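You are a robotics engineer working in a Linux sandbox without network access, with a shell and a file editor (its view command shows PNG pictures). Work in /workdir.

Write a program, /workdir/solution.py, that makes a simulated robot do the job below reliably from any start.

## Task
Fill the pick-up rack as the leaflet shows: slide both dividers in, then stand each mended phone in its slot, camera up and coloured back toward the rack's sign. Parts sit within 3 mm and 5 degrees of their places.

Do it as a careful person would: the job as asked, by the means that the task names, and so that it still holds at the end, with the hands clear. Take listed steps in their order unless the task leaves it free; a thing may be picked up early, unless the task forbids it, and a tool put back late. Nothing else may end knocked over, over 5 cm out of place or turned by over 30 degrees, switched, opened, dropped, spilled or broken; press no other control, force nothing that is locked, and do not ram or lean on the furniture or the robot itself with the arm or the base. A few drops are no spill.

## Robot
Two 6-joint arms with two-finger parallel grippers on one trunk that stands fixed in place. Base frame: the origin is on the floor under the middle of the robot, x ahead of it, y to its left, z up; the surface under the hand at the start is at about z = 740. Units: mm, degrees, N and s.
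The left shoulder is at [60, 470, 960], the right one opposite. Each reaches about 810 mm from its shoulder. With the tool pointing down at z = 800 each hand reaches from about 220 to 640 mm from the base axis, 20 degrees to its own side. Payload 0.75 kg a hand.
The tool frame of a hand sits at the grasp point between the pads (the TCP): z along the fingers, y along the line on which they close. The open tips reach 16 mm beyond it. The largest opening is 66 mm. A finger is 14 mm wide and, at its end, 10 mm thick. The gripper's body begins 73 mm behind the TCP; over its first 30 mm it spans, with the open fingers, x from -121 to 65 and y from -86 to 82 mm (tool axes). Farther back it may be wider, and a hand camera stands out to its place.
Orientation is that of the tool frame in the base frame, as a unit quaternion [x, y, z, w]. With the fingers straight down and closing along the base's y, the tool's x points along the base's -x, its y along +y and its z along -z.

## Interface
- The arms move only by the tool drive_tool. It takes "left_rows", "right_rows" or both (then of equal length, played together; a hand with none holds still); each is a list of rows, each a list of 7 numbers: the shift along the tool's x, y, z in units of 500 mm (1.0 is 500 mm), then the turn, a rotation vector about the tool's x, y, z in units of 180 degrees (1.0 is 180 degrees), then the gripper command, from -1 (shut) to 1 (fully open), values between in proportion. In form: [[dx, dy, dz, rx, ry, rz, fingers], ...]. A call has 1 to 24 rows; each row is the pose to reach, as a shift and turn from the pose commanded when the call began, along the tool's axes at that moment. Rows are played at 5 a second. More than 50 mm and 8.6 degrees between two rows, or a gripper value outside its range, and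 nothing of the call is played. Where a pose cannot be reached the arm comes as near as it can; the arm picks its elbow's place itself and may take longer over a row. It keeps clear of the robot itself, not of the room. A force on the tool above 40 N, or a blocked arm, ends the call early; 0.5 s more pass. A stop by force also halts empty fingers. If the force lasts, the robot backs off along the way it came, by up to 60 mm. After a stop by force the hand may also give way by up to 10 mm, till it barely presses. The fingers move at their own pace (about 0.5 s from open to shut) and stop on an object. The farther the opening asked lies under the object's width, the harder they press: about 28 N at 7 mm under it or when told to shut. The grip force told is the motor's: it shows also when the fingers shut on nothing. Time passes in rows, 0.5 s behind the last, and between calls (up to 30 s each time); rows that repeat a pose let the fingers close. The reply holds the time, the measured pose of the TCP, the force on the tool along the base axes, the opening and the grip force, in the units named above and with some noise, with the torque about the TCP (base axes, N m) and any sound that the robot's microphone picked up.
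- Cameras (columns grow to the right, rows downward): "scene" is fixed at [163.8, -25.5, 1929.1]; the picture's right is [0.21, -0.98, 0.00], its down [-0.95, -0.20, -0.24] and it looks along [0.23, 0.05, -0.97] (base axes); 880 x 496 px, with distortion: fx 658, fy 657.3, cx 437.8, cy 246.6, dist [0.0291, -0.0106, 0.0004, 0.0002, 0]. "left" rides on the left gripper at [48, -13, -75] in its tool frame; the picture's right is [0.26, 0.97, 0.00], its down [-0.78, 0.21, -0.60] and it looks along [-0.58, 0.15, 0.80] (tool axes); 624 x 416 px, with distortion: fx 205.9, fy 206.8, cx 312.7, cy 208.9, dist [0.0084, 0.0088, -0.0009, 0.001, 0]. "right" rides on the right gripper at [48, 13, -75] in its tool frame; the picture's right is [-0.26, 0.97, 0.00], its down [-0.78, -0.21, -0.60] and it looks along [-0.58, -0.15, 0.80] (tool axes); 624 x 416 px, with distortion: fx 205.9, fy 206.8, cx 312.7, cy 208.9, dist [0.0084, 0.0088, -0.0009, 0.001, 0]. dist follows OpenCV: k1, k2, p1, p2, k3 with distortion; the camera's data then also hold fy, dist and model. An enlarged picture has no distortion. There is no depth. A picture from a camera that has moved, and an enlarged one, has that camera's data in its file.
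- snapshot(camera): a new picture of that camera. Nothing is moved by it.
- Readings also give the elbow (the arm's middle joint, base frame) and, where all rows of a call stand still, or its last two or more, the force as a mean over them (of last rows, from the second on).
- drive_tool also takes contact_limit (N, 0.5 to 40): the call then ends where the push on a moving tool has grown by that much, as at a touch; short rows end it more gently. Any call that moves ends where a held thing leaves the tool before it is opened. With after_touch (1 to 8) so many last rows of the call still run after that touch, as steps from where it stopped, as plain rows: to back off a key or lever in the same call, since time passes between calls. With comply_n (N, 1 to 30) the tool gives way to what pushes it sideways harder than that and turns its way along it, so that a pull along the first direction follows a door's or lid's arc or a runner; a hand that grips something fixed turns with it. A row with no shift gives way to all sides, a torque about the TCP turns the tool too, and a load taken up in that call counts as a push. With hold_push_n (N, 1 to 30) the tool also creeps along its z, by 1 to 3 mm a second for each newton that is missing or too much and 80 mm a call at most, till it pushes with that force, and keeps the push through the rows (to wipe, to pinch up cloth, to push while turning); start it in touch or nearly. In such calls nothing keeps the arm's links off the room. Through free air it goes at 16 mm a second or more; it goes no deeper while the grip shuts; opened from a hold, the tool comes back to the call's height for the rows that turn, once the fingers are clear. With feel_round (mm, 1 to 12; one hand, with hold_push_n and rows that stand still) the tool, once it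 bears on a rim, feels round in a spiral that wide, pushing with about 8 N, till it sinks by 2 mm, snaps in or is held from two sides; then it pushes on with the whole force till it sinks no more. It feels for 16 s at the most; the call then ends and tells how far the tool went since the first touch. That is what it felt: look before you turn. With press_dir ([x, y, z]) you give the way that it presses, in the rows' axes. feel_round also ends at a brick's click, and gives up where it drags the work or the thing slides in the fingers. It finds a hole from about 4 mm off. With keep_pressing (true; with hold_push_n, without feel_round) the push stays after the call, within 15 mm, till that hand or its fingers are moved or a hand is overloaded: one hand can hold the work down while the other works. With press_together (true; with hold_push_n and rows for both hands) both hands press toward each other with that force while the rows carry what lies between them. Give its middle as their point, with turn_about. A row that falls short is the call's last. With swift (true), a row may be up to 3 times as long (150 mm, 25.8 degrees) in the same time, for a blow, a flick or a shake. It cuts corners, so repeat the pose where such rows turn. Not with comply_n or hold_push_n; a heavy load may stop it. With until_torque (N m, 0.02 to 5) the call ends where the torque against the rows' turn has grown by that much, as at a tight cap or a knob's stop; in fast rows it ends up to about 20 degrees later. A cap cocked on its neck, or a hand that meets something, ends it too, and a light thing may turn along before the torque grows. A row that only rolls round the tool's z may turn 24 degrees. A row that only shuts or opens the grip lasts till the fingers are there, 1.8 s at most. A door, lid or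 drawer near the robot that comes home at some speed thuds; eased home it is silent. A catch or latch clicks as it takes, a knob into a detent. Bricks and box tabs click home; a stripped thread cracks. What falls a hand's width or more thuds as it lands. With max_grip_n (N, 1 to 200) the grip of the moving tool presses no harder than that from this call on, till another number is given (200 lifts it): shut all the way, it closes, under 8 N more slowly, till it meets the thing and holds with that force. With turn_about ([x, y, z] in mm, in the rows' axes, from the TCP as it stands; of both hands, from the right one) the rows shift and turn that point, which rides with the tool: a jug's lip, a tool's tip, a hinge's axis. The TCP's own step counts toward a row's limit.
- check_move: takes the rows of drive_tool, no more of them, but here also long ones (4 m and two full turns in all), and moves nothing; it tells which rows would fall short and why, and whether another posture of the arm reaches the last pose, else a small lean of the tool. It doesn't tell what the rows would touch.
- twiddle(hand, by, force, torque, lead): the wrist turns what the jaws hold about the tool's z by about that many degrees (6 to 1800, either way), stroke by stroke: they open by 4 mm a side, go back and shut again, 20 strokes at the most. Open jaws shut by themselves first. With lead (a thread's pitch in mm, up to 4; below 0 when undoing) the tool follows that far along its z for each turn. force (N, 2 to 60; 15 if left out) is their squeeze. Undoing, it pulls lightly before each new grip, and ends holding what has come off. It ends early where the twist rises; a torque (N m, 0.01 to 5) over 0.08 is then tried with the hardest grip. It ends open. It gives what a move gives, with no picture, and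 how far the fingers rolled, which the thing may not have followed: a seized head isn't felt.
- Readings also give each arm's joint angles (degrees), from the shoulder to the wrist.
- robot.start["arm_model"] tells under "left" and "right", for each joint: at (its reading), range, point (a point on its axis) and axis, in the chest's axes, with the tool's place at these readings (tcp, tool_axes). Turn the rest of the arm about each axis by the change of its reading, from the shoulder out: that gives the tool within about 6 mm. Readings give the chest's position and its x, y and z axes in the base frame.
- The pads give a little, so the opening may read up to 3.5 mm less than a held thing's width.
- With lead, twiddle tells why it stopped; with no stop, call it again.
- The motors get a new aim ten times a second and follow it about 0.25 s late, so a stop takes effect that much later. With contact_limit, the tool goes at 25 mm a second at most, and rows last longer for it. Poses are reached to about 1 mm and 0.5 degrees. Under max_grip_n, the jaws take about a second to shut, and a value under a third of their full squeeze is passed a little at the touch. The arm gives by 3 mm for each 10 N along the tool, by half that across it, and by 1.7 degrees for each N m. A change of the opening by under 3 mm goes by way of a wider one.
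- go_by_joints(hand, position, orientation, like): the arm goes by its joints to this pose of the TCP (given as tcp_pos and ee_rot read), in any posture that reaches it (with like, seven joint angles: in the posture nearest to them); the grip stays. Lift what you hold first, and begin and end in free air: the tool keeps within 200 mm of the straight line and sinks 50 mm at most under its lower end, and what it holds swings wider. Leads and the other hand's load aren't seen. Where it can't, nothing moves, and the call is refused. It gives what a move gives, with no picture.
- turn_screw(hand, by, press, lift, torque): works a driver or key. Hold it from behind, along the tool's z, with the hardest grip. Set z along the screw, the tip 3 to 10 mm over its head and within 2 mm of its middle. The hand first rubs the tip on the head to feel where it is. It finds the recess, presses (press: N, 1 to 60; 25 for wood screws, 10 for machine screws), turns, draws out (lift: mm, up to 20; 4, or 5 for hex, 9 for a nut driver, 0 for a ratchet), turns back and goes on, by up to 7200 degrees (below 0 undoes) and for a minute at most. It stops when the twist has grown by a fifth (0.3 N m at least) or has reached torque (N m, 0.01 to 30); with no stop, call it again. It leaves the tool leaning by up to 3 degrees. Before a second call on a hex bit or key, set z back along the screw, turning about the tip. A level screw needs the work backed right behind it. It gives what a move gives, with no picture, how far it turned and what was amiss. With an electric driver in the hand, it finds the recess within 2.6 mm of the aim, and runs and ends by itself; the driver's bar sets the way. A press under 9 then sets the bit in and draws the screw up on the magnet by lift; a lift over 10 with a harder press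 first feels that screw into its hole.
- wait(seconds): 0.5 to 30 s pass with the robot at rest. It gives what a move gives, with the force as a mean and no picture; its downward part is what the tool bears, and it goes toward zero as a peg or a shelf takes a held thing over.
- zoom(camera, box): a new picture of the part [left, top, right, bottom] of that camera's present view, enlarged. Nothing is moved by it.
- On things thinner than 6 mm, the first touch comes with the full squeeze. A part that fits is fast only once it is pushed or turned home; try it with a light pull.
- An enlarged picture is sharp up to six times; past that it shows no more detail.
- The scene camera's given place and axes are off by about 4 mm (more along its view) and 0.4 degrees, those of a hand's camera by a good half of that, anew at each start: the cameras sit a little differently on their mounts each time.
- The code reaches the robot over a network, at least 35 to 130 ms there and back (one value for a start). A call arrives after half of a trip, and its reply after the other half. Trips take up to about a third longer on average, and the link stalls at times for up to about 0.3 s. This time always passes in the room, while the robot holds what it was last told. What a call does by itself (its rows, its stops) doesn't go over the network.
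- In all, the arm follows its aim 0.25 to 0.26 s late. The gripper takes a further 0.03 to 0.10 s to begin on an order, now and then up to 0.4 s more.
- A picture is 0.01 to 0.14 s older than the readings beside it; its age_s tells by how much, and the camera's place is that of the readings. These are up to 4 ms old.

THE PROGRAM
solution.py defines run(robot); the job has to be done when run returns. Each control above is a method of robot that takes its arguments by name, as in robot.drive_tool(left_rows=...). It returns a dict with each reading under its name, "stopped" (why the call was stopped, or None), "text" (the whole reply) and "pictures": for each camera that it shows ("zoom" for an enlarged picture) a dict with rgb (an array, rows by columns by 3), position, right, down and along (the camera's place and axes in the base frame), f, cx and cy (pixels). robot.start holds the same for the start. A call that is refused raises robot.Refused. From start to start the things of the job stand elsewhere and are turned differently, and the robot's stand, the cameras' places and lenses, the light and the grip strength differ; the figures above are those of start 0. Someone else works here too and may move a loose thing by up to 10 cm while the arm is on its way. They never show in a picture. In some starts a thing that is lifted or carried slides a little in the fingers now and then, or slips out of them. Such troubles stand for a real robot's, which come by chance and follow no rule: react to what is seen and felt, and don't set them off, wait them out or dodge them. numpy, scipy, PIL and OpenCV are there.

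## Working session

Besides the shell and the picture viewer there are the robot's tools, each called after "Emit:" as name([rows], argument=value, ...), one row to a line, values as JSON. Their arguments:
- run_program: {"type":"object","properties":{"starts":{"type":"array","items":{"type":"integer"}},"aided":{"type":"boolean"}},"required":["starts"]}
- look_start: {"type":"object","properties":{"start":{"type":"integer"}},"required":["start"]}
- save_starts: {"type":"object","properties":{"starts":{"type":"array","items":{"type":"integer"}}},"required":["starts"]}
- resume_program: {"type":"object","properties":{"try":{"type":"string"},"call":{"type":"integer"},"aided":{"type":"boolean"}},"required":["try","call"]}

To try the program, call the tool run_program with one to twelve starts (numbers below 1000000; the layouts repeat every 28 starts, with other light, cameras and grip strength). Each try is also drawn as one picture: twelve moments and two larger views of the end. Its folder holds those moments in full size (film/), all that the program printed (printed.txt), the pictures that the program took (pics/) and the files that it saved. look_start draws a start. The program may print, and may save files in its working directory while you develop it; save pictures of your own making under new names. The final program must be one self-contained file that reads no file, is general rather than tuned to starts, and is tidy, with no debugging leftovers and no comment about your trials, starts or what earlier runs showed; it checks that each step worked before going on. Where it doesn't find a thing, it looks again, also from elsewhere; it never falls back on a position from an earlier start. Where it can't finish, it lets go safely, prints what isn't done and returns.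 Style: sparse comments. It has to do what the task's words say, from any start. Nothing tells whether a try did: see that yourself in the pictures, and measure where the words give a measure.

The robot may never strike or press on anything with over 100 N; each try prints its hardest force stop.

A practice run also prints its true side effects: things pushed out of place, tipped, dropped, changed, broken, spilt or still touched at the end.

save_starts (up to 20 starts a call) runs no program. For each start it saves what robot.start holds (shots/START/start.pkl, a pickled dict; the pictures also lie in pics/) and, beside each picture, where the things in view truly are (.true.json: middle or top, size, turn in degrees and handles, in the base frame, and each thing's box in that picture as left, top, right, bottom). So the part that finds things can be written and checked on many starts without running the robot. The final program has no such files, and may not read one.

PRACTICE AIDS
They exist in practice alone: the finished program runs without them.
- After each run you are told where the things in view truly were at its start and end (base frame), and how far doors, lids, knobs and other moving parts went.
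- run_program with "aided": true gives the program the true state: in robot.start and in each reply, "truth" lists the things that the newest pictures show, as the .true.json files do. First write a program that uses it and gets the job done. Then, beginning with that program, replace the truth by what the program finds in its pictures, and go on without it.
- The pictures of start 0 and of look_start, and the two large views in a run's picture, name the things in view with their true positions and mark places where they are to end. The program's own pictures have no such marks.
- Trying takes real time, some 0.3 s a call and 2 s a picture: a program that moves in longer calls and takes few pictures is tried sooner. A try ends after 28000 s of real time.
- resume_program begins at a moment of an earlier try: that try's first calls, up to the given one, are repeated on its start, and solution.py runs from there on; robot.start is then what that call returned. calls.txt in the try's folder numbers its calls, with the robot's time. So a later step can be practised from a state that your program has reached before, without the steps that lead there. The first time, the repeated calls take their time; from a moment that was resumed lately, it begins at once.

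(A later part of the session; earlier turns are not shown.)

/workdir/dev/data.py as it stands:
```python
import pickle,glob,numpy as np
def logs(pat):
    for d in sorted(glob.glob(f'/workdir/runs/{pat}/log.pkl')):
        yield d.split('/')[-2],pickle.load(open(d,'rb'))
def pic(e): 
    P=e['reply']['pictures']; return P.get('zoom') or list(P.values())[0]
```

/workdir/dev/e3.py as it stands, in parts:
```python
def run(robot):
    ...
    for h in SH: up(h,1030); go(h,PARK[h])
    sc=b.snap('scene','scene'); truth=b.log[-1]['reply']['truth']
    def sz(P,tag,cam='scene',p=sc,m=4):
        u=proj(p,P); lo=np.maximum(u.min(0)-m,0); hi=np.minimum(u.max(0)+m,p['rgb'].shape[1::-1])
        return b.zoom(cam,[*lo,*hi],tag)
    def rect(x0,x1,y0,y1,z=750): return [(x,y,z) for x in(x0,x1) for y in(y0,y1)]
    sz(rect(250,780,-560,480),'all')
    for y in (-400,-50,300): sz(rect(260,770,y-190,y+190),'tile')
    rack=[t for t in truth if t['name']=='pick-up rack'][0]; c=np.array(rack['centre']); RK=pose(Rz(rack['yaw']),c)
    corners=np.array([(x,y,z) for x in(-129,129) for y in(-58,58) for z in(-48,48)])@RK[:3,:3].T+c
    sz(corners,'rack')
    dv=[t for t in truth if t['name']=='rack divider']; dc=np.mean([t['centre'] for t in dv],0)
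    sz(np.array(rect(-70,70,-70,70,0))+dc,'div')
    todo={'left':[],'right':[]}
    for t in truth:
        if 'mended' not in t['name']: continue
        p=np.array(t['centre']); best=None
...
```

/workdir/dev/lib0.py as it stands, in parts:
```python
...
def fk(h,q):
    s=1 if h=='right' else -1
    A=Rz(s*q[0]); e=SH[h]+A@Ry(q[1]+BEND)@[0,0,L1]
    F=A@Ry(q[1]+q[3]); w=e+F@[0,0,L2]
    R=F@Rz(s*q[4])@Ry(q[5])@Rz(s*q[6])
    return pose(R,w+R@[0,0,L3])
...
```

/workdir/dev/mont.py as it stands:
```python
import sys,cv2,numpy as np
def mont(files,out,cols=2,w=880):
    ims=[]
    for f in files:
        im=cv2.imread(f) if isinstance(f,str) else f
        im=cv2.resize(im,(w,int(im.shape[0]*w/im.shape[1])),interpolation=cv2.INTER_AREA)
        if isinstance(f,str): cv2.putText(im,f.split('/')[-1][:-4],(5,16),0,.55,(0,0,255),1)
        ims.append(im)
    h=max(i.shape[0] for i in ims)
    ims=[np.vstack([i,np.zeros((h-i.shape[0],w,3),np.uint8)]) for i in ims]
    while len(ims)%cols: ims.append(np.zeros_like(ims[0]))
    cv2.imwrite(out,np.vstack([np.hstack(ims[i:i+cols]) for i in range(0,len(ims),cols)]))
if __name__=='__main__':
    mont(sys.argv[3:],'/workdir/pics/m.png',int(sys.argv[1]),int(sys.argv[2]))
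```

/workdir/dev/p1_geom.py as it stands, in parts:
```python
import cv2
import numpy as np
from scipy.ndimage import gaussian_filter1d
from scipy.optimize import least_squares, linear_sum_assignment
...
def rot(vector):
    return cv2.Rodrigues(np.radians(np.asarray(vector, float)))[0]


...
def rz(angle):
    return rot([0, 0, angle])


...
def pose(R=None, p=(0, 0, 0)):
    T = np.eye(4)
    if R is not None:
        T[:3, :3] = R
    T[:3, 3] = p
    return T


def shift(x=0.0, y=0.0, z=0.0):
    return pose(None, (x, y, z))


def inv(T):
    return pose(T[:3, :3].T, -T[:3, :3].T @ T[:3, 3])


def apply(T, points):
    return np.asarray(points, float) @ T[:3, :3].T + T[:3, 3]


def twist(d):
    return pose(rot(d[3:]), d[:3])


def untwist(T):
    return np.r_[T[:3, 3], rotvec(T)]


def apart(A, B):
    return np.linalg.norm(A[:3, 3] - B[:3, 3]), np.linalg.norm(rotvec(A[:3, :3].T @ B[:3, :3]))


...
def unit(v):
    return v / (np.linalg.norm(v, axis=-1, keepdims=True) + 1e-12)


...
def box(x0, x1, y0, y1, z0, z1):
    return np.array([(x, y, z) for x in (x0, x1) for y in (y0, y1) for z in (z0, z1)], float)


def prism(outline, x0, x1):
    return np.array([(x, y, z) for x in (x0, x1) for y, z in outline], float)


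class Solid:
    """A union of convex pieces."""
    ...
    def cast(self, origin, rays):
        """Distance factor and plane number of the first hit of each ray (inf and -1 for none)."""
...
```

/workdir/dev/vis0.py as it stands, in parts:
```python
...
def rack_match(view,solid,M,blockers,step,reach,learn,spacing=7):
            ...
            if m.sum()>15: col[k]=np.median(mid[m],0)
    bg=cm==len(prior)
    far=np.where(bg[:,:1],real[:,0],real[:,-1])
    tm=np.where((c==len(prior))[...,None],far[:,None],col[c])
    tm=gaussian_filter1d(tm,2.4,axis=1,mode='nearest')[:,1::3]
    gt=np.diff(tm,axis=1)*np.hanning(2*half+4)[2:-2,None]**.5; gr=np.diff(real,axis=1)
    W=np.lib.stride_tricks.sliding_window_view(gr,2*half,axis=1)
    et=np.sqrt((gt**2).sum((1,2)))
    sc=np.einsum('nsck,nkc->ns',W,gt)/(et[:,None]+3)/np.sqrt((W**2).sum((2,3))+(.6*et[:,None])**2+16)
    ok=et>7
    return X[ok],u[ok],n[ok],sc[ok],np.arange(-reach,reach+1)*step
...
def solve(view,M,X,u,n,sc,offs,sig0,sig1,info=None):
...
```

View /workdir/pics/a.png

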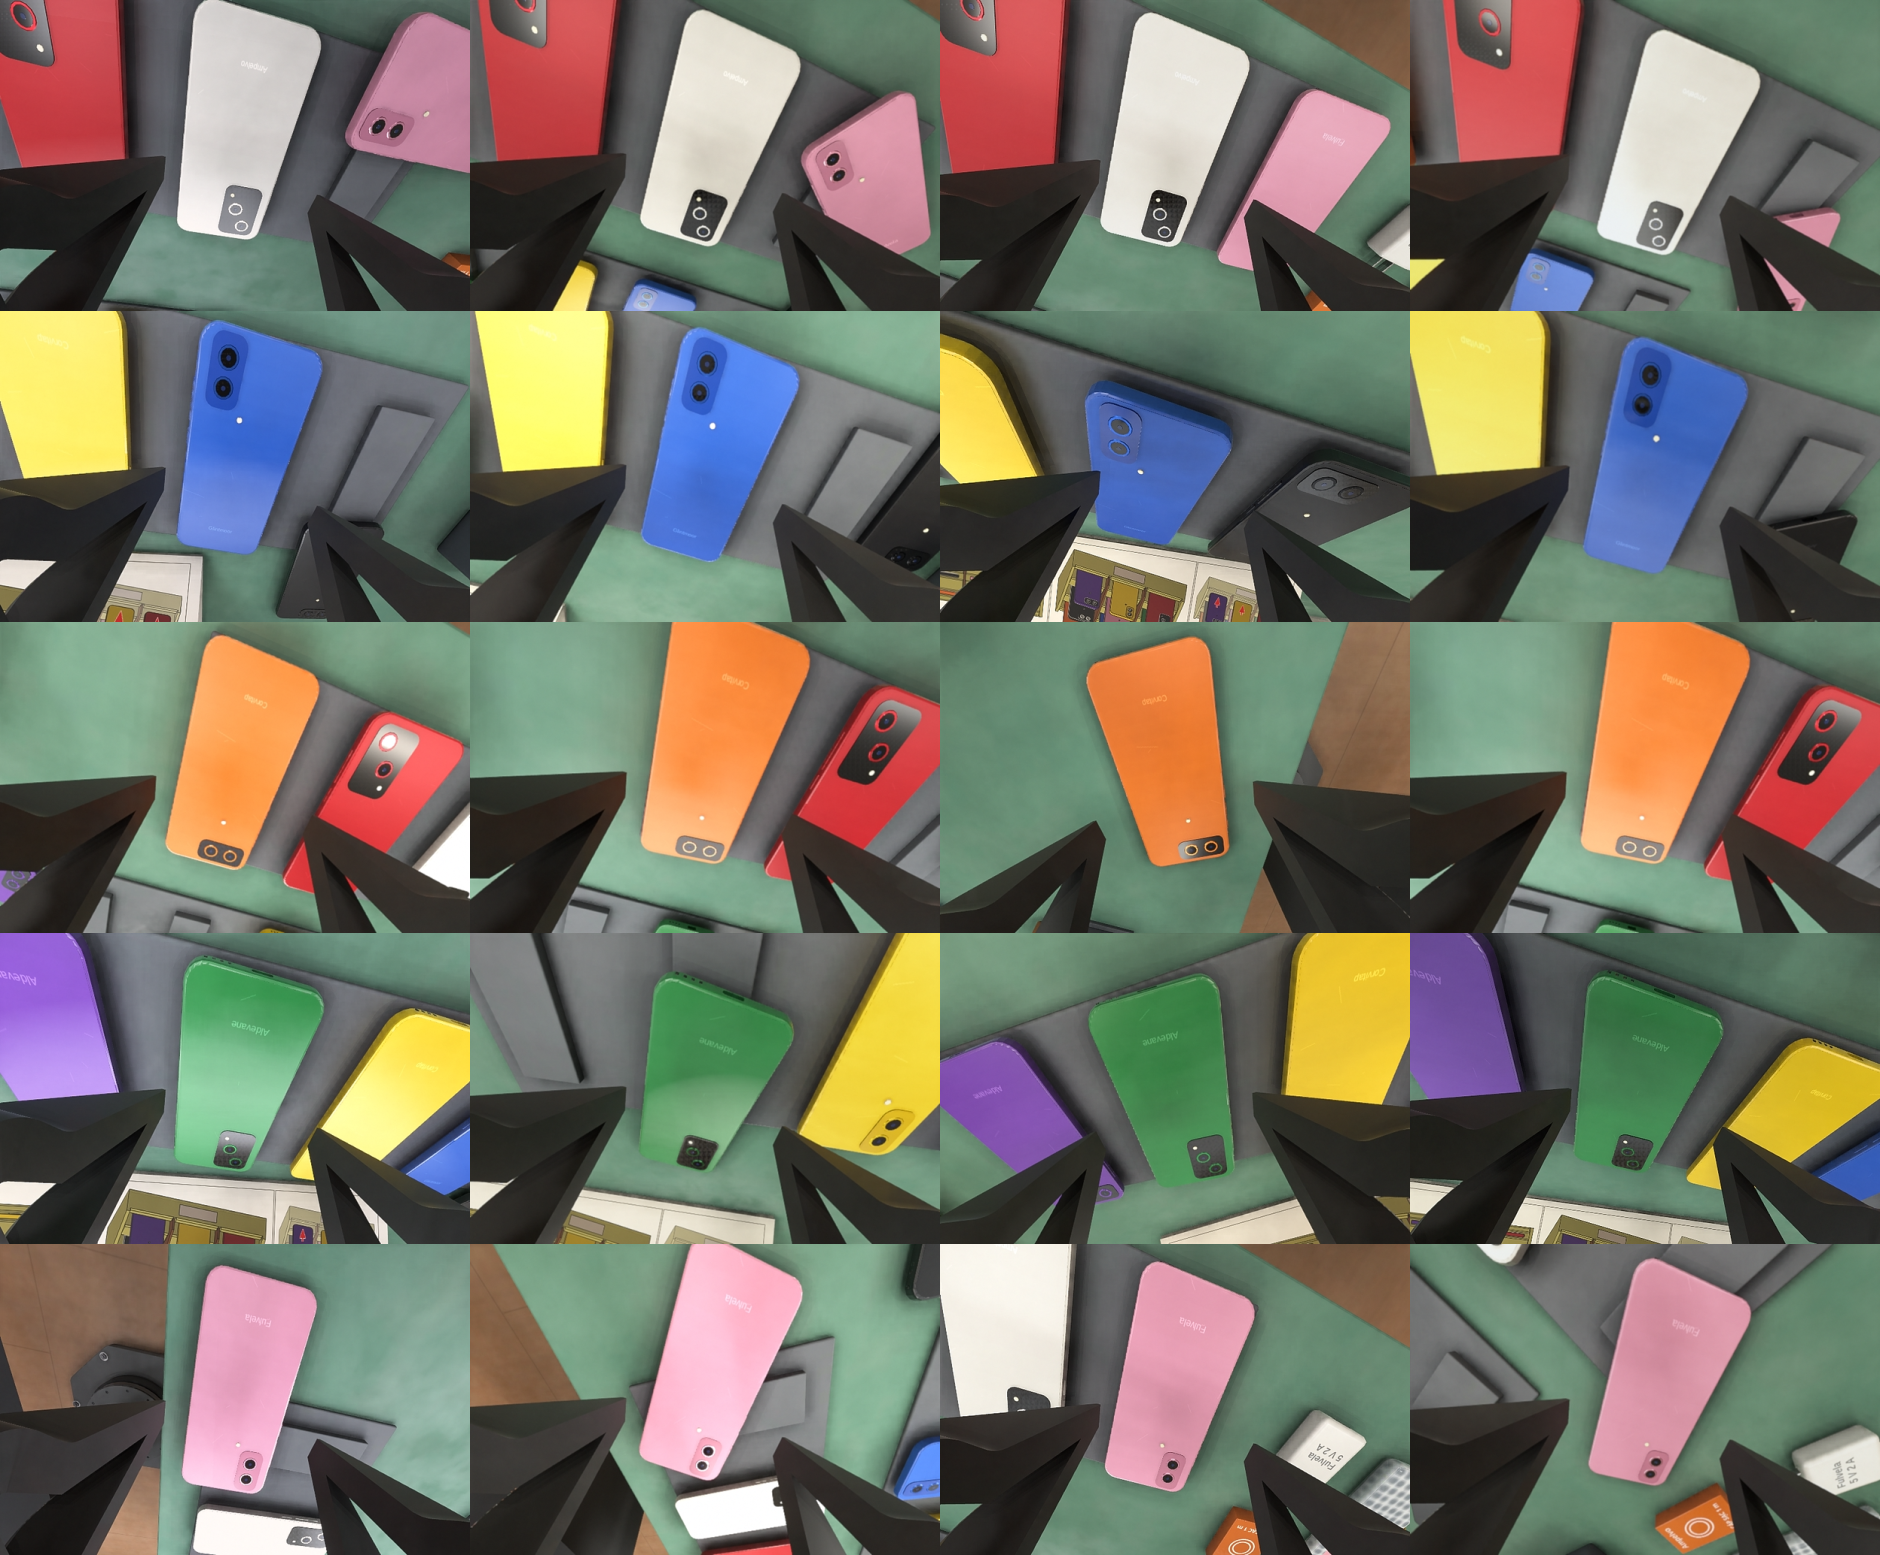

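View /workdir/pics/b.png

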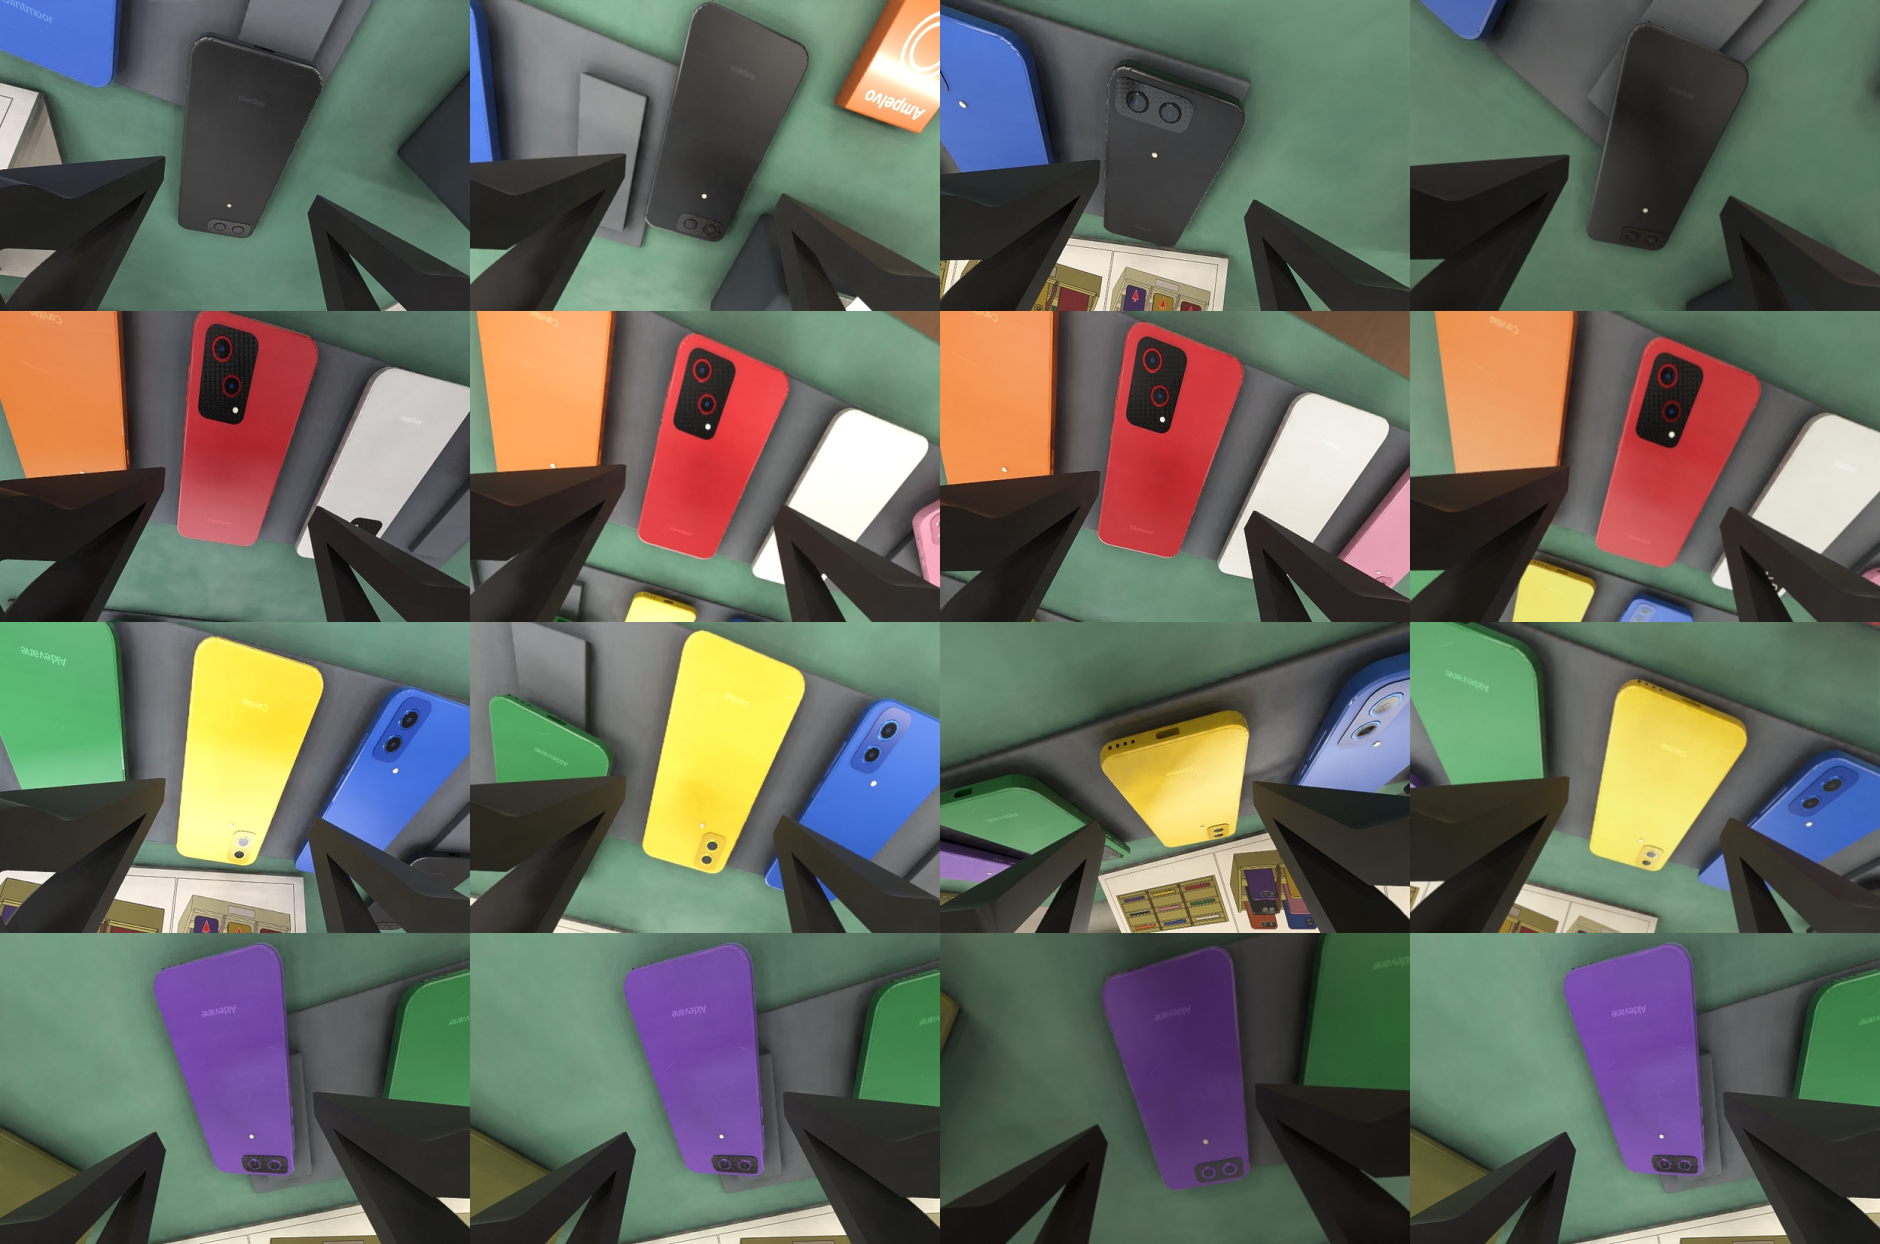

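```bash
cd /workdir/dev; python - <<'E'
import pickle
print({k:round(v,2) for k,v in pickle.load(open('rp.pkl','rb')).items()})
from data import *
from p1_geom import *
import lib0
np.set_printoptions(suppress=True,linewidth=200,precision=2)
for n,l in list(logs('00[56]*'))[:3]:
    for h in('left','right'):
        Cs=[];E=[]
        for e in l:
            if h in e['tag']:
                p=pic(e); r=e['reply'] if h+'_tcp_pos' in e['reply'] else e['last']
                T=pose(Rotation.from_quat(r[h+'_ee_rot']).as_matrix(),r[h+'_tcp_pos'])
                U,_,V=np.linalg.svd(np.c_[p['right'],p['down'],p['along']])
                Cs.append(untwist(inv(T)@pose(U@V,p['position'])))
                E.append(untwist(inv(T)@lib0.fk(h,r[h+'_joint angles'])))
        print(n,h,np.mean(Cs,0),np.std(Cs,0),np.mean(E,0),np.std(E,0))
print(e['reply'].keys()); print({k:v for k,v in p.items() if k!='rgb'}); print(e['last'][h+'_ee_rot'],e['last'][h+'_joint angles']); print(e['last']['text'])
E
```

```text
{'hf': np.float64(46.64), 'yk': np.float64(40.07), 't': np.float64(6.3), 'xd': np.float64(41.72), 'wd': np.float64(4.61), 'ws': np.float64(12.24), 'pitch': np.float64(39.95), 'z0': np.float64(42.76), 'z1': np.float64(60.81), 'z2': np.float64(78.69), 'z3': np.float64(89.45), 'W': np.float64(58.26), 'ch': np.float64(2.26), 'cv': np.float64(2.72), 'cd': np.float64(1.26), 'tw': np.float64(3.35), 'H': np.float64(93.55), 'L': 129, 'zw': np.float64(2.64)}
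005_start0 left [ 47.88 -12.42 -74.32 -31.15 -23.99  72.41] [0.88 0.78 1.08 0.09 0.08 0.09] [ 0.16  0.24  0.1  -0.01  0.03  0.02] [0.76 0.31 0.36 0.08 0.07 0.05]
005_start0 right [ 48.16  12.66 -76.04 -25.71 -33.4  100.76] [0.76 1.03 0.45 0.1  0.14 0.11] [ 0.41  0.31  0.07 -0.01  0.02 -0.04] [0.26 0.54 0.13 0.07 0.05 0.11]
005_start2 left [ 48.19 -12.42 -74.66 -31.14 -24.01  72.41] [0.64 0.87 0.66 0.12 0.13 0.08] [0.14 0.08 0.28 0.03 0.05 0.06] [0.43 0.75 0.49 0.09 0.08 0.08]
005_start2 right [ 47.67  12.8  -75.44 -25.64 -33.4  100.81] [1.06 0.67 0.87 0.08 0.08 0.07] [-0.1   0.16 -0.03  0.04  0.04 -0.02] [0.55 0.76 0.93 0.11 0.07 0.04]
005_start3 left [ 47.43 -12.59 -74.91 -31.11 -23.97  72.45] [0.73 0.48 1.16 0.06 0.08 0.09] [-0.09  0.05 -0.1   0.02  0.08  0.07] [0.65 0.69 0.53 0.06 0.06 0.09]
005_start3 right [ 47.59  12.66 -75.43 -25.68 -33.48 100.78] [1.08 0.84 1.17 0.1  0.09 0.08] [-0.03 -0.48 -0.57  0.03  0.04 -0.02] [0.74 0.63 0.43 0.06 0.05 0.08]
dict_keys(['stopped', 'text', '1.94 times; it has an f, cx and cy of its own', 'truth', 'pictures'])
{'position': array([ 476.9, -142. , 1097. ]), 'right': array([ 0.89, -0.38,  0.24]), 'down': array([-0.44, -0.62,  0.65]), 'along': array([-0.1 , -0.68, -0.72]), 'f': 427.2, 'cx': 302.6, 'cy': 382.5, 'age_s': 0.034}
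[-0.338, 0.929, 0.048, 0.145] [56.3, 9.4, 0.0, 109.7, -7.6, 44.5, 20.9]
t: 70.5
left_tcp_pos: [290.2, 698.8, 1026.5]
left_ee_rot: [-0.383, 0.924, -0.002, -0.003]
left_wrist_force: [-4.1, -4.8, -1.4]
left_torque: [0.06, -0.11, 0.04]
left_gripper_width: 66.0
left_grip_force: 0.0
left_joint angles: [-45.0, -6.0, 0.0, 103.3, 0.0, 83.1, 0.1]
left_elbow: [78.7, 489.1, 1265.4]
right_tcp_pos: [313.5, -125.4, 909.0]
right_ee_rot: [-0.338, 0.929, 0.048, 0.145]
right_wrist_force: [8.0, 14.1, -2.8]
right_torque: [-0.33, 0.1, -0.07]
right_gripper_width: 66.0
right_grip_force: 0.1
right_joint angles: [56.3, 9.4, 0.0, 109.7, -7.6, 44.5, 20.9]
right_elbow: [121.3, -381.5, 1248.5]
chest position: [0.3, 1.1, 958.8]
chest axes: [[1.0, 0.0, 0.0], [0.0, 1.0, 0.0], [0.0, 0.0, 1.0]]
```

```bash
cd /workdir/dev; cat > p2_things.py <<'E'


# ---------------------------------------------------------------- the things

TABLE = 740.0
LEAFLET = (("white", "blue", "orange"), ("green", "pink", "black"), ("red", "yellow", "purple"))
COLOURS = {
    "white": (225, 222, 215), "blue": (50, 100, 205), "orange": (245, 140, 65),
    "green": (55, 150, 80), "pink": (230, 150, 185), "black": (52, 52, 52),
    "red": (205, 48, 55), "yellow": (245, 220, 60), "purple": (125, 72, 180),
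    "divider": (150, 98, 58), "finger": (30, 30, 30), "rack": (205, 200, 115), "table": (100, 150, 115),
}
SLOT_X, SLOT_Y, GROOVE_X = (-83.4, 0.0, 83.4), (40.0, 0.0, -40.0), 41.7
STEPS = (93.0, 82.2, 64.3, 46.3)


def rack_solid():
    """Origin on the table under its middle; y points from the sign to the back."""
    foot, wide = 3.5, 58.3
    end = [(-wide, foot), (-wide, 50.1), (40.1, 97), (wide, 97), (wide, foot)]
    pieces = [prism(end, -129, -122.7), prism(end, 122.7, 129), box(-128, 128, -57, 57, foot, 8),
              box(-128, 128, -wide + 0.01, -54.9, foot, STEPS[3] - 2.7),
              box(-128, 128, 54.9, wide - 0.01, foot, STEPS[0] - 2.7)]
    for a, b in (-122.7, -44), (-39.4, 39.4), (44, 122.7):
        for (c, d), top in zip(((46.1, wide), (6.1, 33.9), (-33.9, -6.1), (-wide, -46.1)), STEPS):
            pieces.append(np.vstack([box(a, b, c, d, foot, top - 2.7),
                                     box(a + 1.25, b - 1.25, c + 2.25, d - 2.25, top - 1, top)]))
    return Solid(pieces)


def phone_solid(wide=29.5, long=62.5, thick=4.0, radius=9.0):
    """Origin in its middle; y points to the camera end, z out of the coloured back."""
    arc = np.radians(np.linspace(0, 90, 5))
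    return Solid([np.array([(sx * (wide + radius * (np.cos(a) - 1)), sy * (long + radius * (np.sin(a) - 1)), z)
                            for a in arc for sx in (-1, 1) for sy in (-1, 1) for z in (-thick, thick)])])


def divider_solid(low=55.0, knee=40.0, long=52.5, high=104.0):
    """Origin in the middle of its foot; y points to the high end."""
    return Solid([prism([(-long, 0), (-long, low), (knee, high), (long, high), (long, 0)], -1.5, 1.5)])


def finger_solid(tip=(4.0, 3.0, 16.0), root=(27.0, 23.0, 0.0), grow=0.0):
    """The finger on the tool's +y side, with its pad at y = 0."""
    levels = [(tip[0], 0, tip[1], tip[2] + grow), (root[0], root[2], root[1], -45), (root[0], root[2], root[1], -70)]
    return Solid([np.array([(s * (x + grow), y, z) for x, inner, outer, z in levels
                            for s in (-1, 1) for y in (inner - grow, outer + grow)])])


RACK, PHONE, DIVIDER = rack_solid(), phone_solid(), divider_solid()
FINGER, FINGER_SHADOW = finger_solid(), finger_solid(grow=2.0)


def finger_places(opening):
    return [pose(rz(turn)) @ shift(y=opening / 2) for turn in (0, 180)]
E
cat > p3_arm.py <<'E'


# ---------------------------------------------------------------- arm geometry

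SIDES = ("left", "right")
SHOULDER = {"left": np.array([60.0, 470, 960]), "right": np.array([60.0, -470, 960])}
UPPER, FORE, HAND, BEND = 305.94, 300.0, 199.7, 11.31


def turns(axis, angles):
    a = np.radians(angles)
    i, j = (axis + 1) % 3, (axis + 2) % 3
    R = np.zeros(np.shape(a) + (3, 3))
    R[..., axis, axis] = 1
    R[..., i, i] = R[..., j, j] = np.cos(a)
    R[..., j, i], R[..., i, j] = np.sin(a), -np.sin(a)
    return R


def links(side, q):
    """Elbow, wrist and tool pose for rows of six joint angles."""
    base = turns(2, q[..., 0])
    elbow = SHOULDER[side] + UPPER * (base @ turns(1, q[..., 1] + BEND))[..., 2]
    fore = base @ turns(1, q[..., 1] + q[..., 2])
    wrist = elbow + FORE * fore[..., 2]
    T = np.zeros(q.shape[:-1] + (4, 4))
    T[..., :3, :3] = fore @ turns(2, q[..., 3]) @ turns(1, q[..., 4]) @ turns(2, q[..., 5])
    T[..., :3, 3] = wrist + HAND * T[..., :3, 2]
    T[..., 3, 3] = 1
    return elbow, wrist, T


def forward(side, q):
    return links(side, q)[2]


def inverse(side, T):
    """Joint angles with the wrist bent forward; out of reach, the elbow comes out straight."""
    w = T[..., :3, 3] - HAND * T[..., :3, 2] - SHOULDER[side]
    d = np.linalg.norm(w, axis=-1)
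    elbow = np.arccos(np.clip((d * d - UPPER ** 2 - FORE ** 2) / (2 * UPPER * FORE), -1, 1))
    lean = np.arccos(w[..., 2] / d) - np.arctan2(FORE * np.sin(elbow), UPPER + FORE * np.cos(elbow))
    swing = np.arctan2(w[..., 1], w[..., 0])
    fore = turns(2, np.degrees(swing)) @ turns(1, np.degrees(lean + elbow))
    M = fore.swapaxes(-1, -2) @ T[..., :3, :3]
    q = [swing, lean, elbow, np.arctan2(M[..., 1, 2], M[..., 0, 2]), np.arccos(np.clip(M[..., 2, 2], -1, 1)),
         np.arctan2(M[..., 2, 1], -M[..., 2, 0])]
    return np.degrees(np.stack(q, -1)) + [0, -BEND, BEND, 0, 0, 0]
E
cat > p4_vision.py <<'E'


# ---------------------------------------------------------------- fitting solids to pictures

DRAWS = np.random.default_rng(0).normal(size=(2500, 6))


def tone(rgb):
    """Two colour differences and the brightness, all logarithmic."""
    r, g, b = np.moveaxis(np.log(np.asarray(rgb, np.float32) + 12), -1, 0)
    return np.stack([(r - g) * 0.707, (r + g - 2 * b) * 0.408, (r + g + b) / 3], -1)


def unlike(tones, reference):
    """How far tones lie from a reference tone; shade counts little on strong colours."""
    strength = np.hypot(*reference[:2])
    d = (tones - reference) / np.array([0.1 + 0.25 * strength] * 2 + [0.35 + 0.7 * strength], np.float32)
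    return np.sqrt((d * d).sum(-1))


class View:
    """A picture without distortion. Poses called M are in the camera's frame."""

    def __init__(self, picture):
        self.f, self.c = picture["f"], np.array([picture["cx"], picture["cy"]])
        U, _, V = np.linalg.svd(np.c_[picture["right"], picture["down"], picture["along"]])
        self.told = self.T = pose(U @ V, picture["position"])
        self.image = picture["rgb"].astype(np.float32)
        self.size = np.array(self.image.shape[1::-1])
        self.blockers = []

    def pixels(self, P):
        return self.c + self.f * P[..., :2] / np.maximum(P[..., 2:], 1e-3)

    def rays(self, u):
        return np.concatenate([(u - self.c) / self.f, np.ones(u.shape[:-1] + (1,))], -1)

    def inside(self, u, margin):
        return ((u >= margin) & (u <= self.size - 1 - margin)).all(-1)

    def sample(self, u, image=None):
        u = u.astype(np.float32)
        return cv2.remap(self.image if image is None else image, u[..., 0], u[..., 1], cv2.INTER_LINEAR,
                         borderMode=cv2.BORDER_REPLICATE)

    def hidden(self, P):
        out = np.zeros(P.shape[:-1], bool)
        for solid, M in self.blockers:
            out |= hit(solid, M, P)[0] < 1
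        return out

    def edge_points(self, solid, M, spacing, outline=False):
        """Visible points on edges: on the solid, in the picture, and their normals there."""
        E = solid.edges
        facing = (E[:, 2:] * (inv(M)[:3, 3] - E[:, :1])).sum(-1) > 0
        E = E[facing[:, 0] != facing[:, 1] if outline else facing.any(1)]
        length = np.linalg.norm(self.pixels(apply(M, E[:, 0])) - self.pixels(apply(M, E[:, 1])), axis=1)
        ends = np.r_[0, np.cumsum(np.clip(length / spacing, 1e-3, 80))]
        at = np.arange(0.5, ends[-1])
        i = np.searchsorted(ends, at) - 1
        X = E[i, 0] + ((at - ends[i]) / np.diff(ends)[i])[:, None] * (E[i, 1] - E[i, 0])
        P = apply(M, X)
        u = self.pixels(P)
        keep = (P[:, 2] > 20) & self.inside(u, 4) & ~self.hidden(P)
        if not outline:
            keep &= hit(solid, M, P)[0] > 1 - 0.6 / np.linalg.norm(P, axis=1)
        along = unit(self.pixels(apply(M, X + 0.1 * unit(E[i, 1] - E[i, 0]))) - u)
        n = np.c_[-along[:, 1], along[:, 0]]
        inward = self.pixels(apply(M, X + 0.01 * (solid.points.mean(0) - X))) - u
        n[(n * inward).sum(1) > 0] *= -1
        return X[keep], u[keep], n[keep]

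    def profiles(self, u, n, offsets, blur):
        image = cv2.GaussianBlur(self.image, (0, 0), blur)
        line = u[:, None] + offsets[:, None] * n[:, None]
        side = np.c_[n[:, 1], -n[:, 0]][:, None]
        return sum(self.sample(line + k * side, image) for k in (-2, 0, 2)) / 3

    def slopes(self, M, X, n):
        """Pixels that edge points move along their normals, for each mm and degree of the solid."""
        P = apply(M, X)
        z = P[:, 2:]
        g = self.f * np.c_[n / z, -(n * P[:, :2]).sum(1, keepdims=True) / z ** 2] @ M[:3, :3]
        return np.c_[g, np.radians(np.cross(X, g))]

    def colour_of(self, solid, M):
        X = solid.points[np.random.default_rng(0).integers(len(solid.points), size=(400, 3))].mean(1)
        P = apply(M, X)
        u = self.pixels(P)
        u = u[self.inside(u, 0) & ~self.hidden(P)]
        return np.median(self.sample(u[None])[0], 0) if len(u) else np.zeros(3)


def hit(solid, M, rays):
    back = inv(M)
    depth, face = solid.cast(back[:3, 3], rays.reshape(-1, 3) @ back[:3, :3].T)
    return depth.reshape(rays.shape[:-1]), face.reshape(rays.shape[:-1])


class Edges:
    """Points on a solid's edges, with a score for each offset at which the edge might truly lie."""

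    def __init__(self, view, X, u, n, scores, step):
        self.view, self.X, self.u, self.n, self.scores, self.step = view, X, u, n, scores, step
        self.reach = scores.shape[1] // 2

    def search(self, M, root):
        """The best pose out of many drawn from the spread root."""
        J = self.view.slopes(M, self.X, self.n) @ root / self.step
        rows = np.arange(len(J))
        centre, spread = np.zeros(6), np.eye(6) * 1.2
        for _ in range(6):
            blur = np.clip(0.15 * np.sqrt(((J @ spread) ** 2).sum(1).mean()), 0.7, 3)
            scores = np.pad(gaussian_filter1d(self.scores.clip(0) ** 2, blur, axis=1) * blur, ((0, 0), (1, 1)))
            trial = centre + DRAWS @ spread.T
            at = np.clip(np.rint(trial @ J.T).astype(int) + self.reach + 1, 0, scores.shape[1] - 1)
            best = trial[np.argsort(0.001 * (trial ** 2).sum(1) - scores[rows, at].mean(1))[:40]]
            centre, spread = best[:10].mean(0), np.linalg.cholesky(np.cov(best.T) * 1.5 + 1e-4 * np.eye(6))
        return M @ twist(root @ best[0])

    def settle(self, M, guess, root, wide):
        a, b, c = self.scores[:, :-2], self.scores[:, 1:-1], self.scores[:, 2:]
        weight = np.where((b > a) & (b >= c) & (b > 0.25), b, 0) ** 3
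        place = np.arange(1 - self.reach, self.reach) + np.clip((a - c) / np.minimum(a - 2 * b + c, -1e-6), -1, 1) / 2
        prior = np.linalg.inv(root @ root.T)
        for sigma in np.geomspace(wide, 0.8, 8) * self.step:
            now = ((self.view.pixels(apply(M, self.X)) - self.u) * self.n).sum(1)
            error = place * self.step - now[:, None]
            w = weight * np.exp(-0.5 * (error / sigma) ** 2)
            total = w.sum(1)
            self.found = total / (total + 0.05)
            J = self.view.slopes(M, self.X, self.n)
            trust = self.found / (2 * self.step) ** 2
            self.information = J.T @ (J * trust[:, None])
            pull = J.T @ (trust * (w * error).sum(1) / (total + 1e-9)) - prior @ untwist(inv(guess) @ M)
            M = M @ twist(np.linalg.solve(self.information + prior, pull))
        return M


def outline_edges(view, solid, M, colour, step, reach):
    X, u, n = view.edge_points(solid, M, 6, outline=True)
    if len(X) < 12:
        return None
    real = view.profiles(u, n, np.arange(-reach - 3, reach + 4) * step, 0.6 * step)
    tones = tone(real)
    far = unlike(tones, tone(colour))
    within, beyond = (far[:, :-6] + far[:, 1:-5]) / 2, (far[:, 5:-1] + far[:, 6:]) / 2
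    change = np.linalg.norm(real[:, 4:-2] - real[:, 2:-4], axis=2)
    level = real[:, 3:-3].mean(2).min(1, keepdims=True) * 0.05 + 5
    fitting = np.clip(0.6 + (beyond - within) / (beyond + within + 0.3) - 0.15 * np.clip(within - 1.2, 0, 3), 0.2, 1)
    peak = change / maximum_filter1d(change + 1e-3, 5, axis=1)
    return Edges(view, X, u, n, peak * change / (change + level) * gaussian_filter1d(fitting, 1.0, axis=1), step)


def face_shades(solid):
    normal, offset = solid.planes[:, :3], -solid.planes[:, 3]
    outer = ((abs(normal[:, 0]) > 0.99) & (offset > 128)) | ((abs(normal[:, 1]) > 0.99) & (offset > 57))
    _, first, kind = np.unique(np.c_[np.round(normal * 2.4) + 0.0, outer], axis=0, return_index=True,
                               return_inverse=True)
    up = normal[first, 2]
    return kind.ravel(), np.where(up > 0.85, 1, np.where(up > 0.2, 0.78, np.where(outer[first], 0.66, 0.52)))


RACK_KIND, RACK_SHADE = face_shades(RACK)


def rack_edges(view, M, step, reach, learn):
    """The rack's edges lie close together, so whole rendered profiles are matched."""
    X, u, n = view.edge_points(RACK, M, 7)
    half, none = 4, len(RACK_SHADE)
    rays = view.rays(u[:, None] + np.arange(-3 * half - 1, 3 * half + 2)[:, None] / 3 * step * n[:, None])
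    depth, face = hit(RACK, M, rays)
    keep = ~view.hidden(rays[:, ::13] * np.minimum(depth[:, ::13, None], 2000)).any(1)
    if keep.sum() < 20:
        return None
    X, u, n, face = X[keep], u[keep], n[keep], face[keep]
    kind = np.where(face < 0, none, RACK_KIND[face])
    real = view.profiles(u, n, np.arange(-half - reach, half + reach + 1) * step, 0.55 * step)
    middle, coarse = real[:, reach:reach + 2 * half + 1], kind[:, 1::3]
    colours = np.r_[RACK_SHADE, 0][:, None] ** [1, 1, 1.6] * np.percentile(middle[coarse < none], 80, axis=0)
    for k in range(none * learn):
        pure = (kind[:, :-2:3] == k) & (coarse == k) & (kind[:, 2::3] == k)
        if pure.sum() > 15:
            colours[k] = np.median(middle[pure], 0)
    behind = np.where(coarse[:, :1] == none, real[:, 0], real[:, -1])
    model = np.where((kind == none)[..., None], behind[:, None], colours[kind])
    model = np.diff(gaussian_filter1d(model, 2.4, axis=1, mode="nearest")[:, 1::3], axis=1)
    model *= np.hanning(2 * half + 4)[2:-2, None] ** 0.5
    windows = np.lib.stride_tricks.sliding_window_view(np.diff(real, axis=1), 2 * half, axis=1)
    size = np.sqrt((model ** 2).sum((1, 2)))[:, None]
    scores = np.einsum("nsck,nkc->ns", windows, model) / (size + 3)
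    scores /= np.sqrt((windows ** 2).sum((2, 3)) + (0.6 * size) ** 2 + 16)
    keep = size[:, 0] > 7
    return Edges(view, X[keep], u[keep], n[keep], scores[keep], step) if keep.sum() >= 20 else None


Fit = namedtuple("Fit", "M quality information")


def spread(*parts):
    """Root of the sum of spreads, each given as (frame within the solid's frame, six deviations)."""
    total = np.zeros((6, 6))
    for T, deviations in parts:
        R = T[:3, :3]
        A = np.block([[R, np.radians(np.cross(T[:3, 3], R.T).T)], [np.zeros((3, 3)), R]]) * deviations
        total += A @ A.T
    return np.linalg.cholesky(total)


def fit_outline(view, solid, guess, root, colour):
    X, _, n = view.edge_points(solid, guess, 12, outline=True)
    span = 2.8 * np.sqrt(((view.slopes(guess, X, n) @ root) ** 2).sum(1).max(initial=0))
    first = np.clip(span / 25, 1.5, 3)
    M = guess
    for step, reach in (first, int(np.clip(span / first, 6, 35))), (1.5, 7), (1, 5), (1, 3):
        edges = outline_edges(view, solid, M, colour, step, reach)
        if edges is None:
            return Fit(guess, 0.0, np.zeros((6, 6)))
        if M is guess:
            M = edges.settle(edges.search(M, root), guess, root, 1.5)
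        else:
            M = edges.settle(M, guess, root, reach / 2)
        colour = view.colour_of(solid, M) if solid is PHONE else colour
    return Fit(M, edges.found.mean(), edges.information)


def turn_onto_rack(view, M, widest):
    """Turns the camera so that the rack's edges meet those in the picture best."""
    _, u, n = view.edge_points(RACK, M, 9)
    if len(u) < 20:
        return M
    face = hit(RACK, M, view.rays(u[:, None] + np.array([-4, 4])[:, None] * n[:, None]))[1]
    contrast = np.diff(np.where(face < 0, 0.3, RACK_SHADE[RACK_KIND[face]]))[:, 0]
    grey = np.log(cv2.GaussianBlur(view.image[..., 0], (0, 0), 2.5) + 20)
    slope = np.dstack([cv2.Sobel(grey, cv2.CV_32F, 1, 0), cv2.Sobel(grey, cv2.CV_32F, 0, 1)]) / 8
    slope /= np.linalg.norm(slope, axis=2, keepdims=True) + 0.015
    rays = view.rays(u)
    axis = unit(rays.mean(0))
    across = unit(np.cross([0, 1, 0], axis))
    axes = np.array([across, np.cross(axis, across)])
    steps = np.arange(-widest, widest, max(np.degrees(3 / view.f), widest / 30))
    grid = np.stack(np.meshgrid(steps, steps), -1).reshape(-1, 2)
    best = -np.inf, np.eye(3)
    for roll in np.arange(-int(widest / 1.5), int(widest / 1.5) + 1) * 1.5:
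        P = rays @ rot(axis * roll).T
        moves = np.array([view.pixels(P @ rot(a).T) - view.pixels(P @ rot(-a).T) for a in axes]) / 2
        U = view.pixels(P).astype(np.float32) + np.tensordot(grid, moves, 1).astype(np.float32)
        score = (np.einsum("gnk,nk->gn", view.sample(U, slope), n.astype(np.float32)) * view.inside(U, 0)) @ contrast
        if score.max() > best[0]:
            best = score.max(), rot(grid[score.argmax()] @ axes) @ rot(axis * roll)
    return pose(best[1]) @ M


def fit_rack(view, guess, root, widest=0):
    M = turn_onto_rack(view, guess, widest) if widest else guess
    for step, reach, learn in (2.5, 6, False), (1.6, 5, False), (1, 5, True), (1, 3, True):
        edges = rack_edges(view, M, step, reach, learn)
        if edges is None:
            return Fit(guess, 0.0, np.zeros((6, 6)))
        M = edges.settle(M, guess, root, reach * 0.6)
    return Fit(M, edges.found.mean(), edges.information)
E
sed -i 's/^import cv2$/from collections import namedtuple\n\nimport cv2/; s/from scipy.ndimage import gaussian_filter1d/from scipy.ndimage import gaussian_filter1d, maximum_filter1d/' p1_geom.py
cat > mk.sh <<'E'
cd /workdir/dev; cat p[0-9]_*.py > S.py
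E
sh mk.sh
cat > dv.py <<'E'
from S import *
from data import *
from mont import mont
import time
np.set_printoptions(suppress=True,linewidth=200,precision=2)
def nominal(h):
    return twist(np.array([48,-12.8,-75,-31.14,-23.99,72.42]) if h=='left' else np.array([48,12.8,-75,-25.67,-33.42,100.78]))
def handview(e,h,w=66):
    v=View(pic(e)); v.read=v.told@inv(nominal(h))
    v.blockers=[(FINGER_SHADOW,inv(nominal(h))@P) for P in finger_places(w)]
    return v
def draw(view,items,k=1.5,im=None):
    if im is None: im=cv2.resize(view.image[:,:,::-1].astype(np.uint8),None,fx=k,fy=k,interpolation=cv2.INTER_CUBIC)
    for solid,M,col in items:
        X,u,n=view.edge_points(solid,M,4,outline=solid is not RACK)
        for p in u: cv2.circle(im,tuple(((p+.5)*k*8-4).astype(int).tolist()),7,col,-1,cv2.LINE_AA,3)
    return im
def truth_rack(tr):
    t=[t for t in tr if t['name']=='pick-up rack'][0]; return pose(rz(t['yaw']),[*t['centre'][:2],740])
def truth_phone(tr,c):
    t=[t for t in tr if t['name']==c+' mended phone'][0]; return pose(rz(t['yaw']),t['centre']),t['tilt']
E
cat > t2.py <<'E'
from dv import *
out=[]; ims=[]
for n,l in logs('00[56]*'):
    tr=l[0]['reply']['truth']; RK=truth_rack(tr)
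    for h in SIDES:
        s=''
        for e in l:
            if e['tag']=='cal '+h:
                v=handview(e,h); G=inv(v.T)@RK; t=time.time()
                f=fit_rack(v,G,spread((inv(G),[15]*3+[5]*3)),7.5)
                s+=' %.2f(%.1fs %.1f)'%(f.quality,time.time()-t,apart(G,f.M)[1])
                out.append((n,h,v.read,f,RK))
                if f.quality<.7: ims.append(draw(v,[(RACK,f.M,(0,0,255))]))
        print(n,h,s)
pickle.dump(out,open('cal5.pkl','wb'))
print(len(ims)); mont(ims[:12],'/workdir/pics/a.png',3,620)
E
python t2.py
```

```text
005_start0 left  0.81(0.8s 2.2) 0.86(1.5s 2.6) 0.81(0.5s 2.7) 0.86(1.0s 2.3) 0.83(0.7s 2.6)
005_start0 right  0.87(0.6s 3.8) 0.86(0.4s 3.6) 0.80(0.6s 4.1) 0.84(0.4s 4.1) 0.86(0.4s 3.8)
005_start2 left  0.68(0.5s 4.6) 0.72(0.5s 3.7) 0.63(0.6s 3.8) 0.60(1.5s 3.9) 0.71(0.6s 4.1)
005_start2 right  0.81(0.7s 2.5) 0.79(0.9s 2.9) 0.71(0.8s 2.6) 0.75(0.7s 2.7) 0.73(2.0s 2.4)
005_start3 left  0.85(1.0s 6.5) 0.83(0.9s 6.1) 0.84(0.9s 6.6) 0.88(1.0s 5.9) 0.83(0.9s 6.1)
005_start3 right  0.83(1.1s 4.8) 0.80(0.8s 4.0) 0.74(0.9s 4.2) 0.67(0.7s 4.6) 0.77(1.2s 3.7)
005_start4 left  0.55(0.6s 4.9) 0.78(0.6s 4.9) 0.59(0.6s 4.3) 0.78(0.7s 5.0) 0.55(0.8s 4.6)
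005_start4 right  0.85(1.2s 3.5) 0.87(0.7s 4.1) 0.88(0.7s 3.2) 0.86(0.8s 4.0) 0.81(0.6s 3.1)
006_start10 left  0.48(0.7s 5.5) 0.71(0.5s 5.6) 0.67(0.7s 3.4) 0.78(0.7s 4.4) 0.76(0.7s 2.3)
006_start10 right  0.83(0.8s 5.0) 0.80(1.0s 4.7) 0.76(0.7s 3.8) 0.73(1.8s 4.2) 0.81(0.8s 4.5)
006_start11 left  0.65(0.6s 4.1) 0.79(0.7s 4.5) 0.79(0.7s 3.9) 0.81(0.6s 4.6) 0.69(0.7s 4.1)
006_start11 right  0.82(1.2s 2.5) 0.70(1.3s 3.1) 0.71(0.7s 2.1) 0.85(1.3s 3.2) 0.82(0.8s 1.9)
006_start13 left  0.47(0.6s 5.0) 0.69(0.7s 5.4) 0.54(0.6s 5.7) 0.69(0.9s 5.9) 0.66(0.7s 4.8)
006_start13 right  0.69(0.7s 0.8) 0.78(1.2s 0.9) 0.82(1.2s 1.5) 0.83(0.9s 1.2) 0.82(1.0s 0.7)
006_start5 left  0.75(1.0s 2.3) 0.80(0.8s 2.6) 0.75(1.2s 2.8) 0.78(1.1s 3.0) 0.81(1.0s 2.2)
006_start5 right  0.82(1.2s 2.0) 0.81(0.7s 1.5) 0.78(1.1s 2.0) 0.67(0.9s 2.5) 0.78(1.1s 2.3)
006_start7 left  0.76(0.6s 2.9) 0.78(0.7s 3.2) 0.79(0.6s 3.4) 0.66(0.6s 1.6) 0.70(0.5s 3.4)
006_start7 right  0.85(1.3s 4.7) 0.84(1.1s 5.7) 0.73(0.8s 4.0) 0.73(1.0s 3.6) 0.85(0.8s 4.5)
006_start8 left  0.78(0.7s 5.5) 0.79(1.2s 6.0) 0.82(0.5s 6.0) 0.83(0.6s 5.3) 0.79(0.4s 6.0)
006_start8 right  0.80(0.7s 3.7) 0.81(0.6s 3.9) 0.85(1.6s 3.7) 0.87(0.6s 3.9) 0.84(0.6s 4.2)
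21
```

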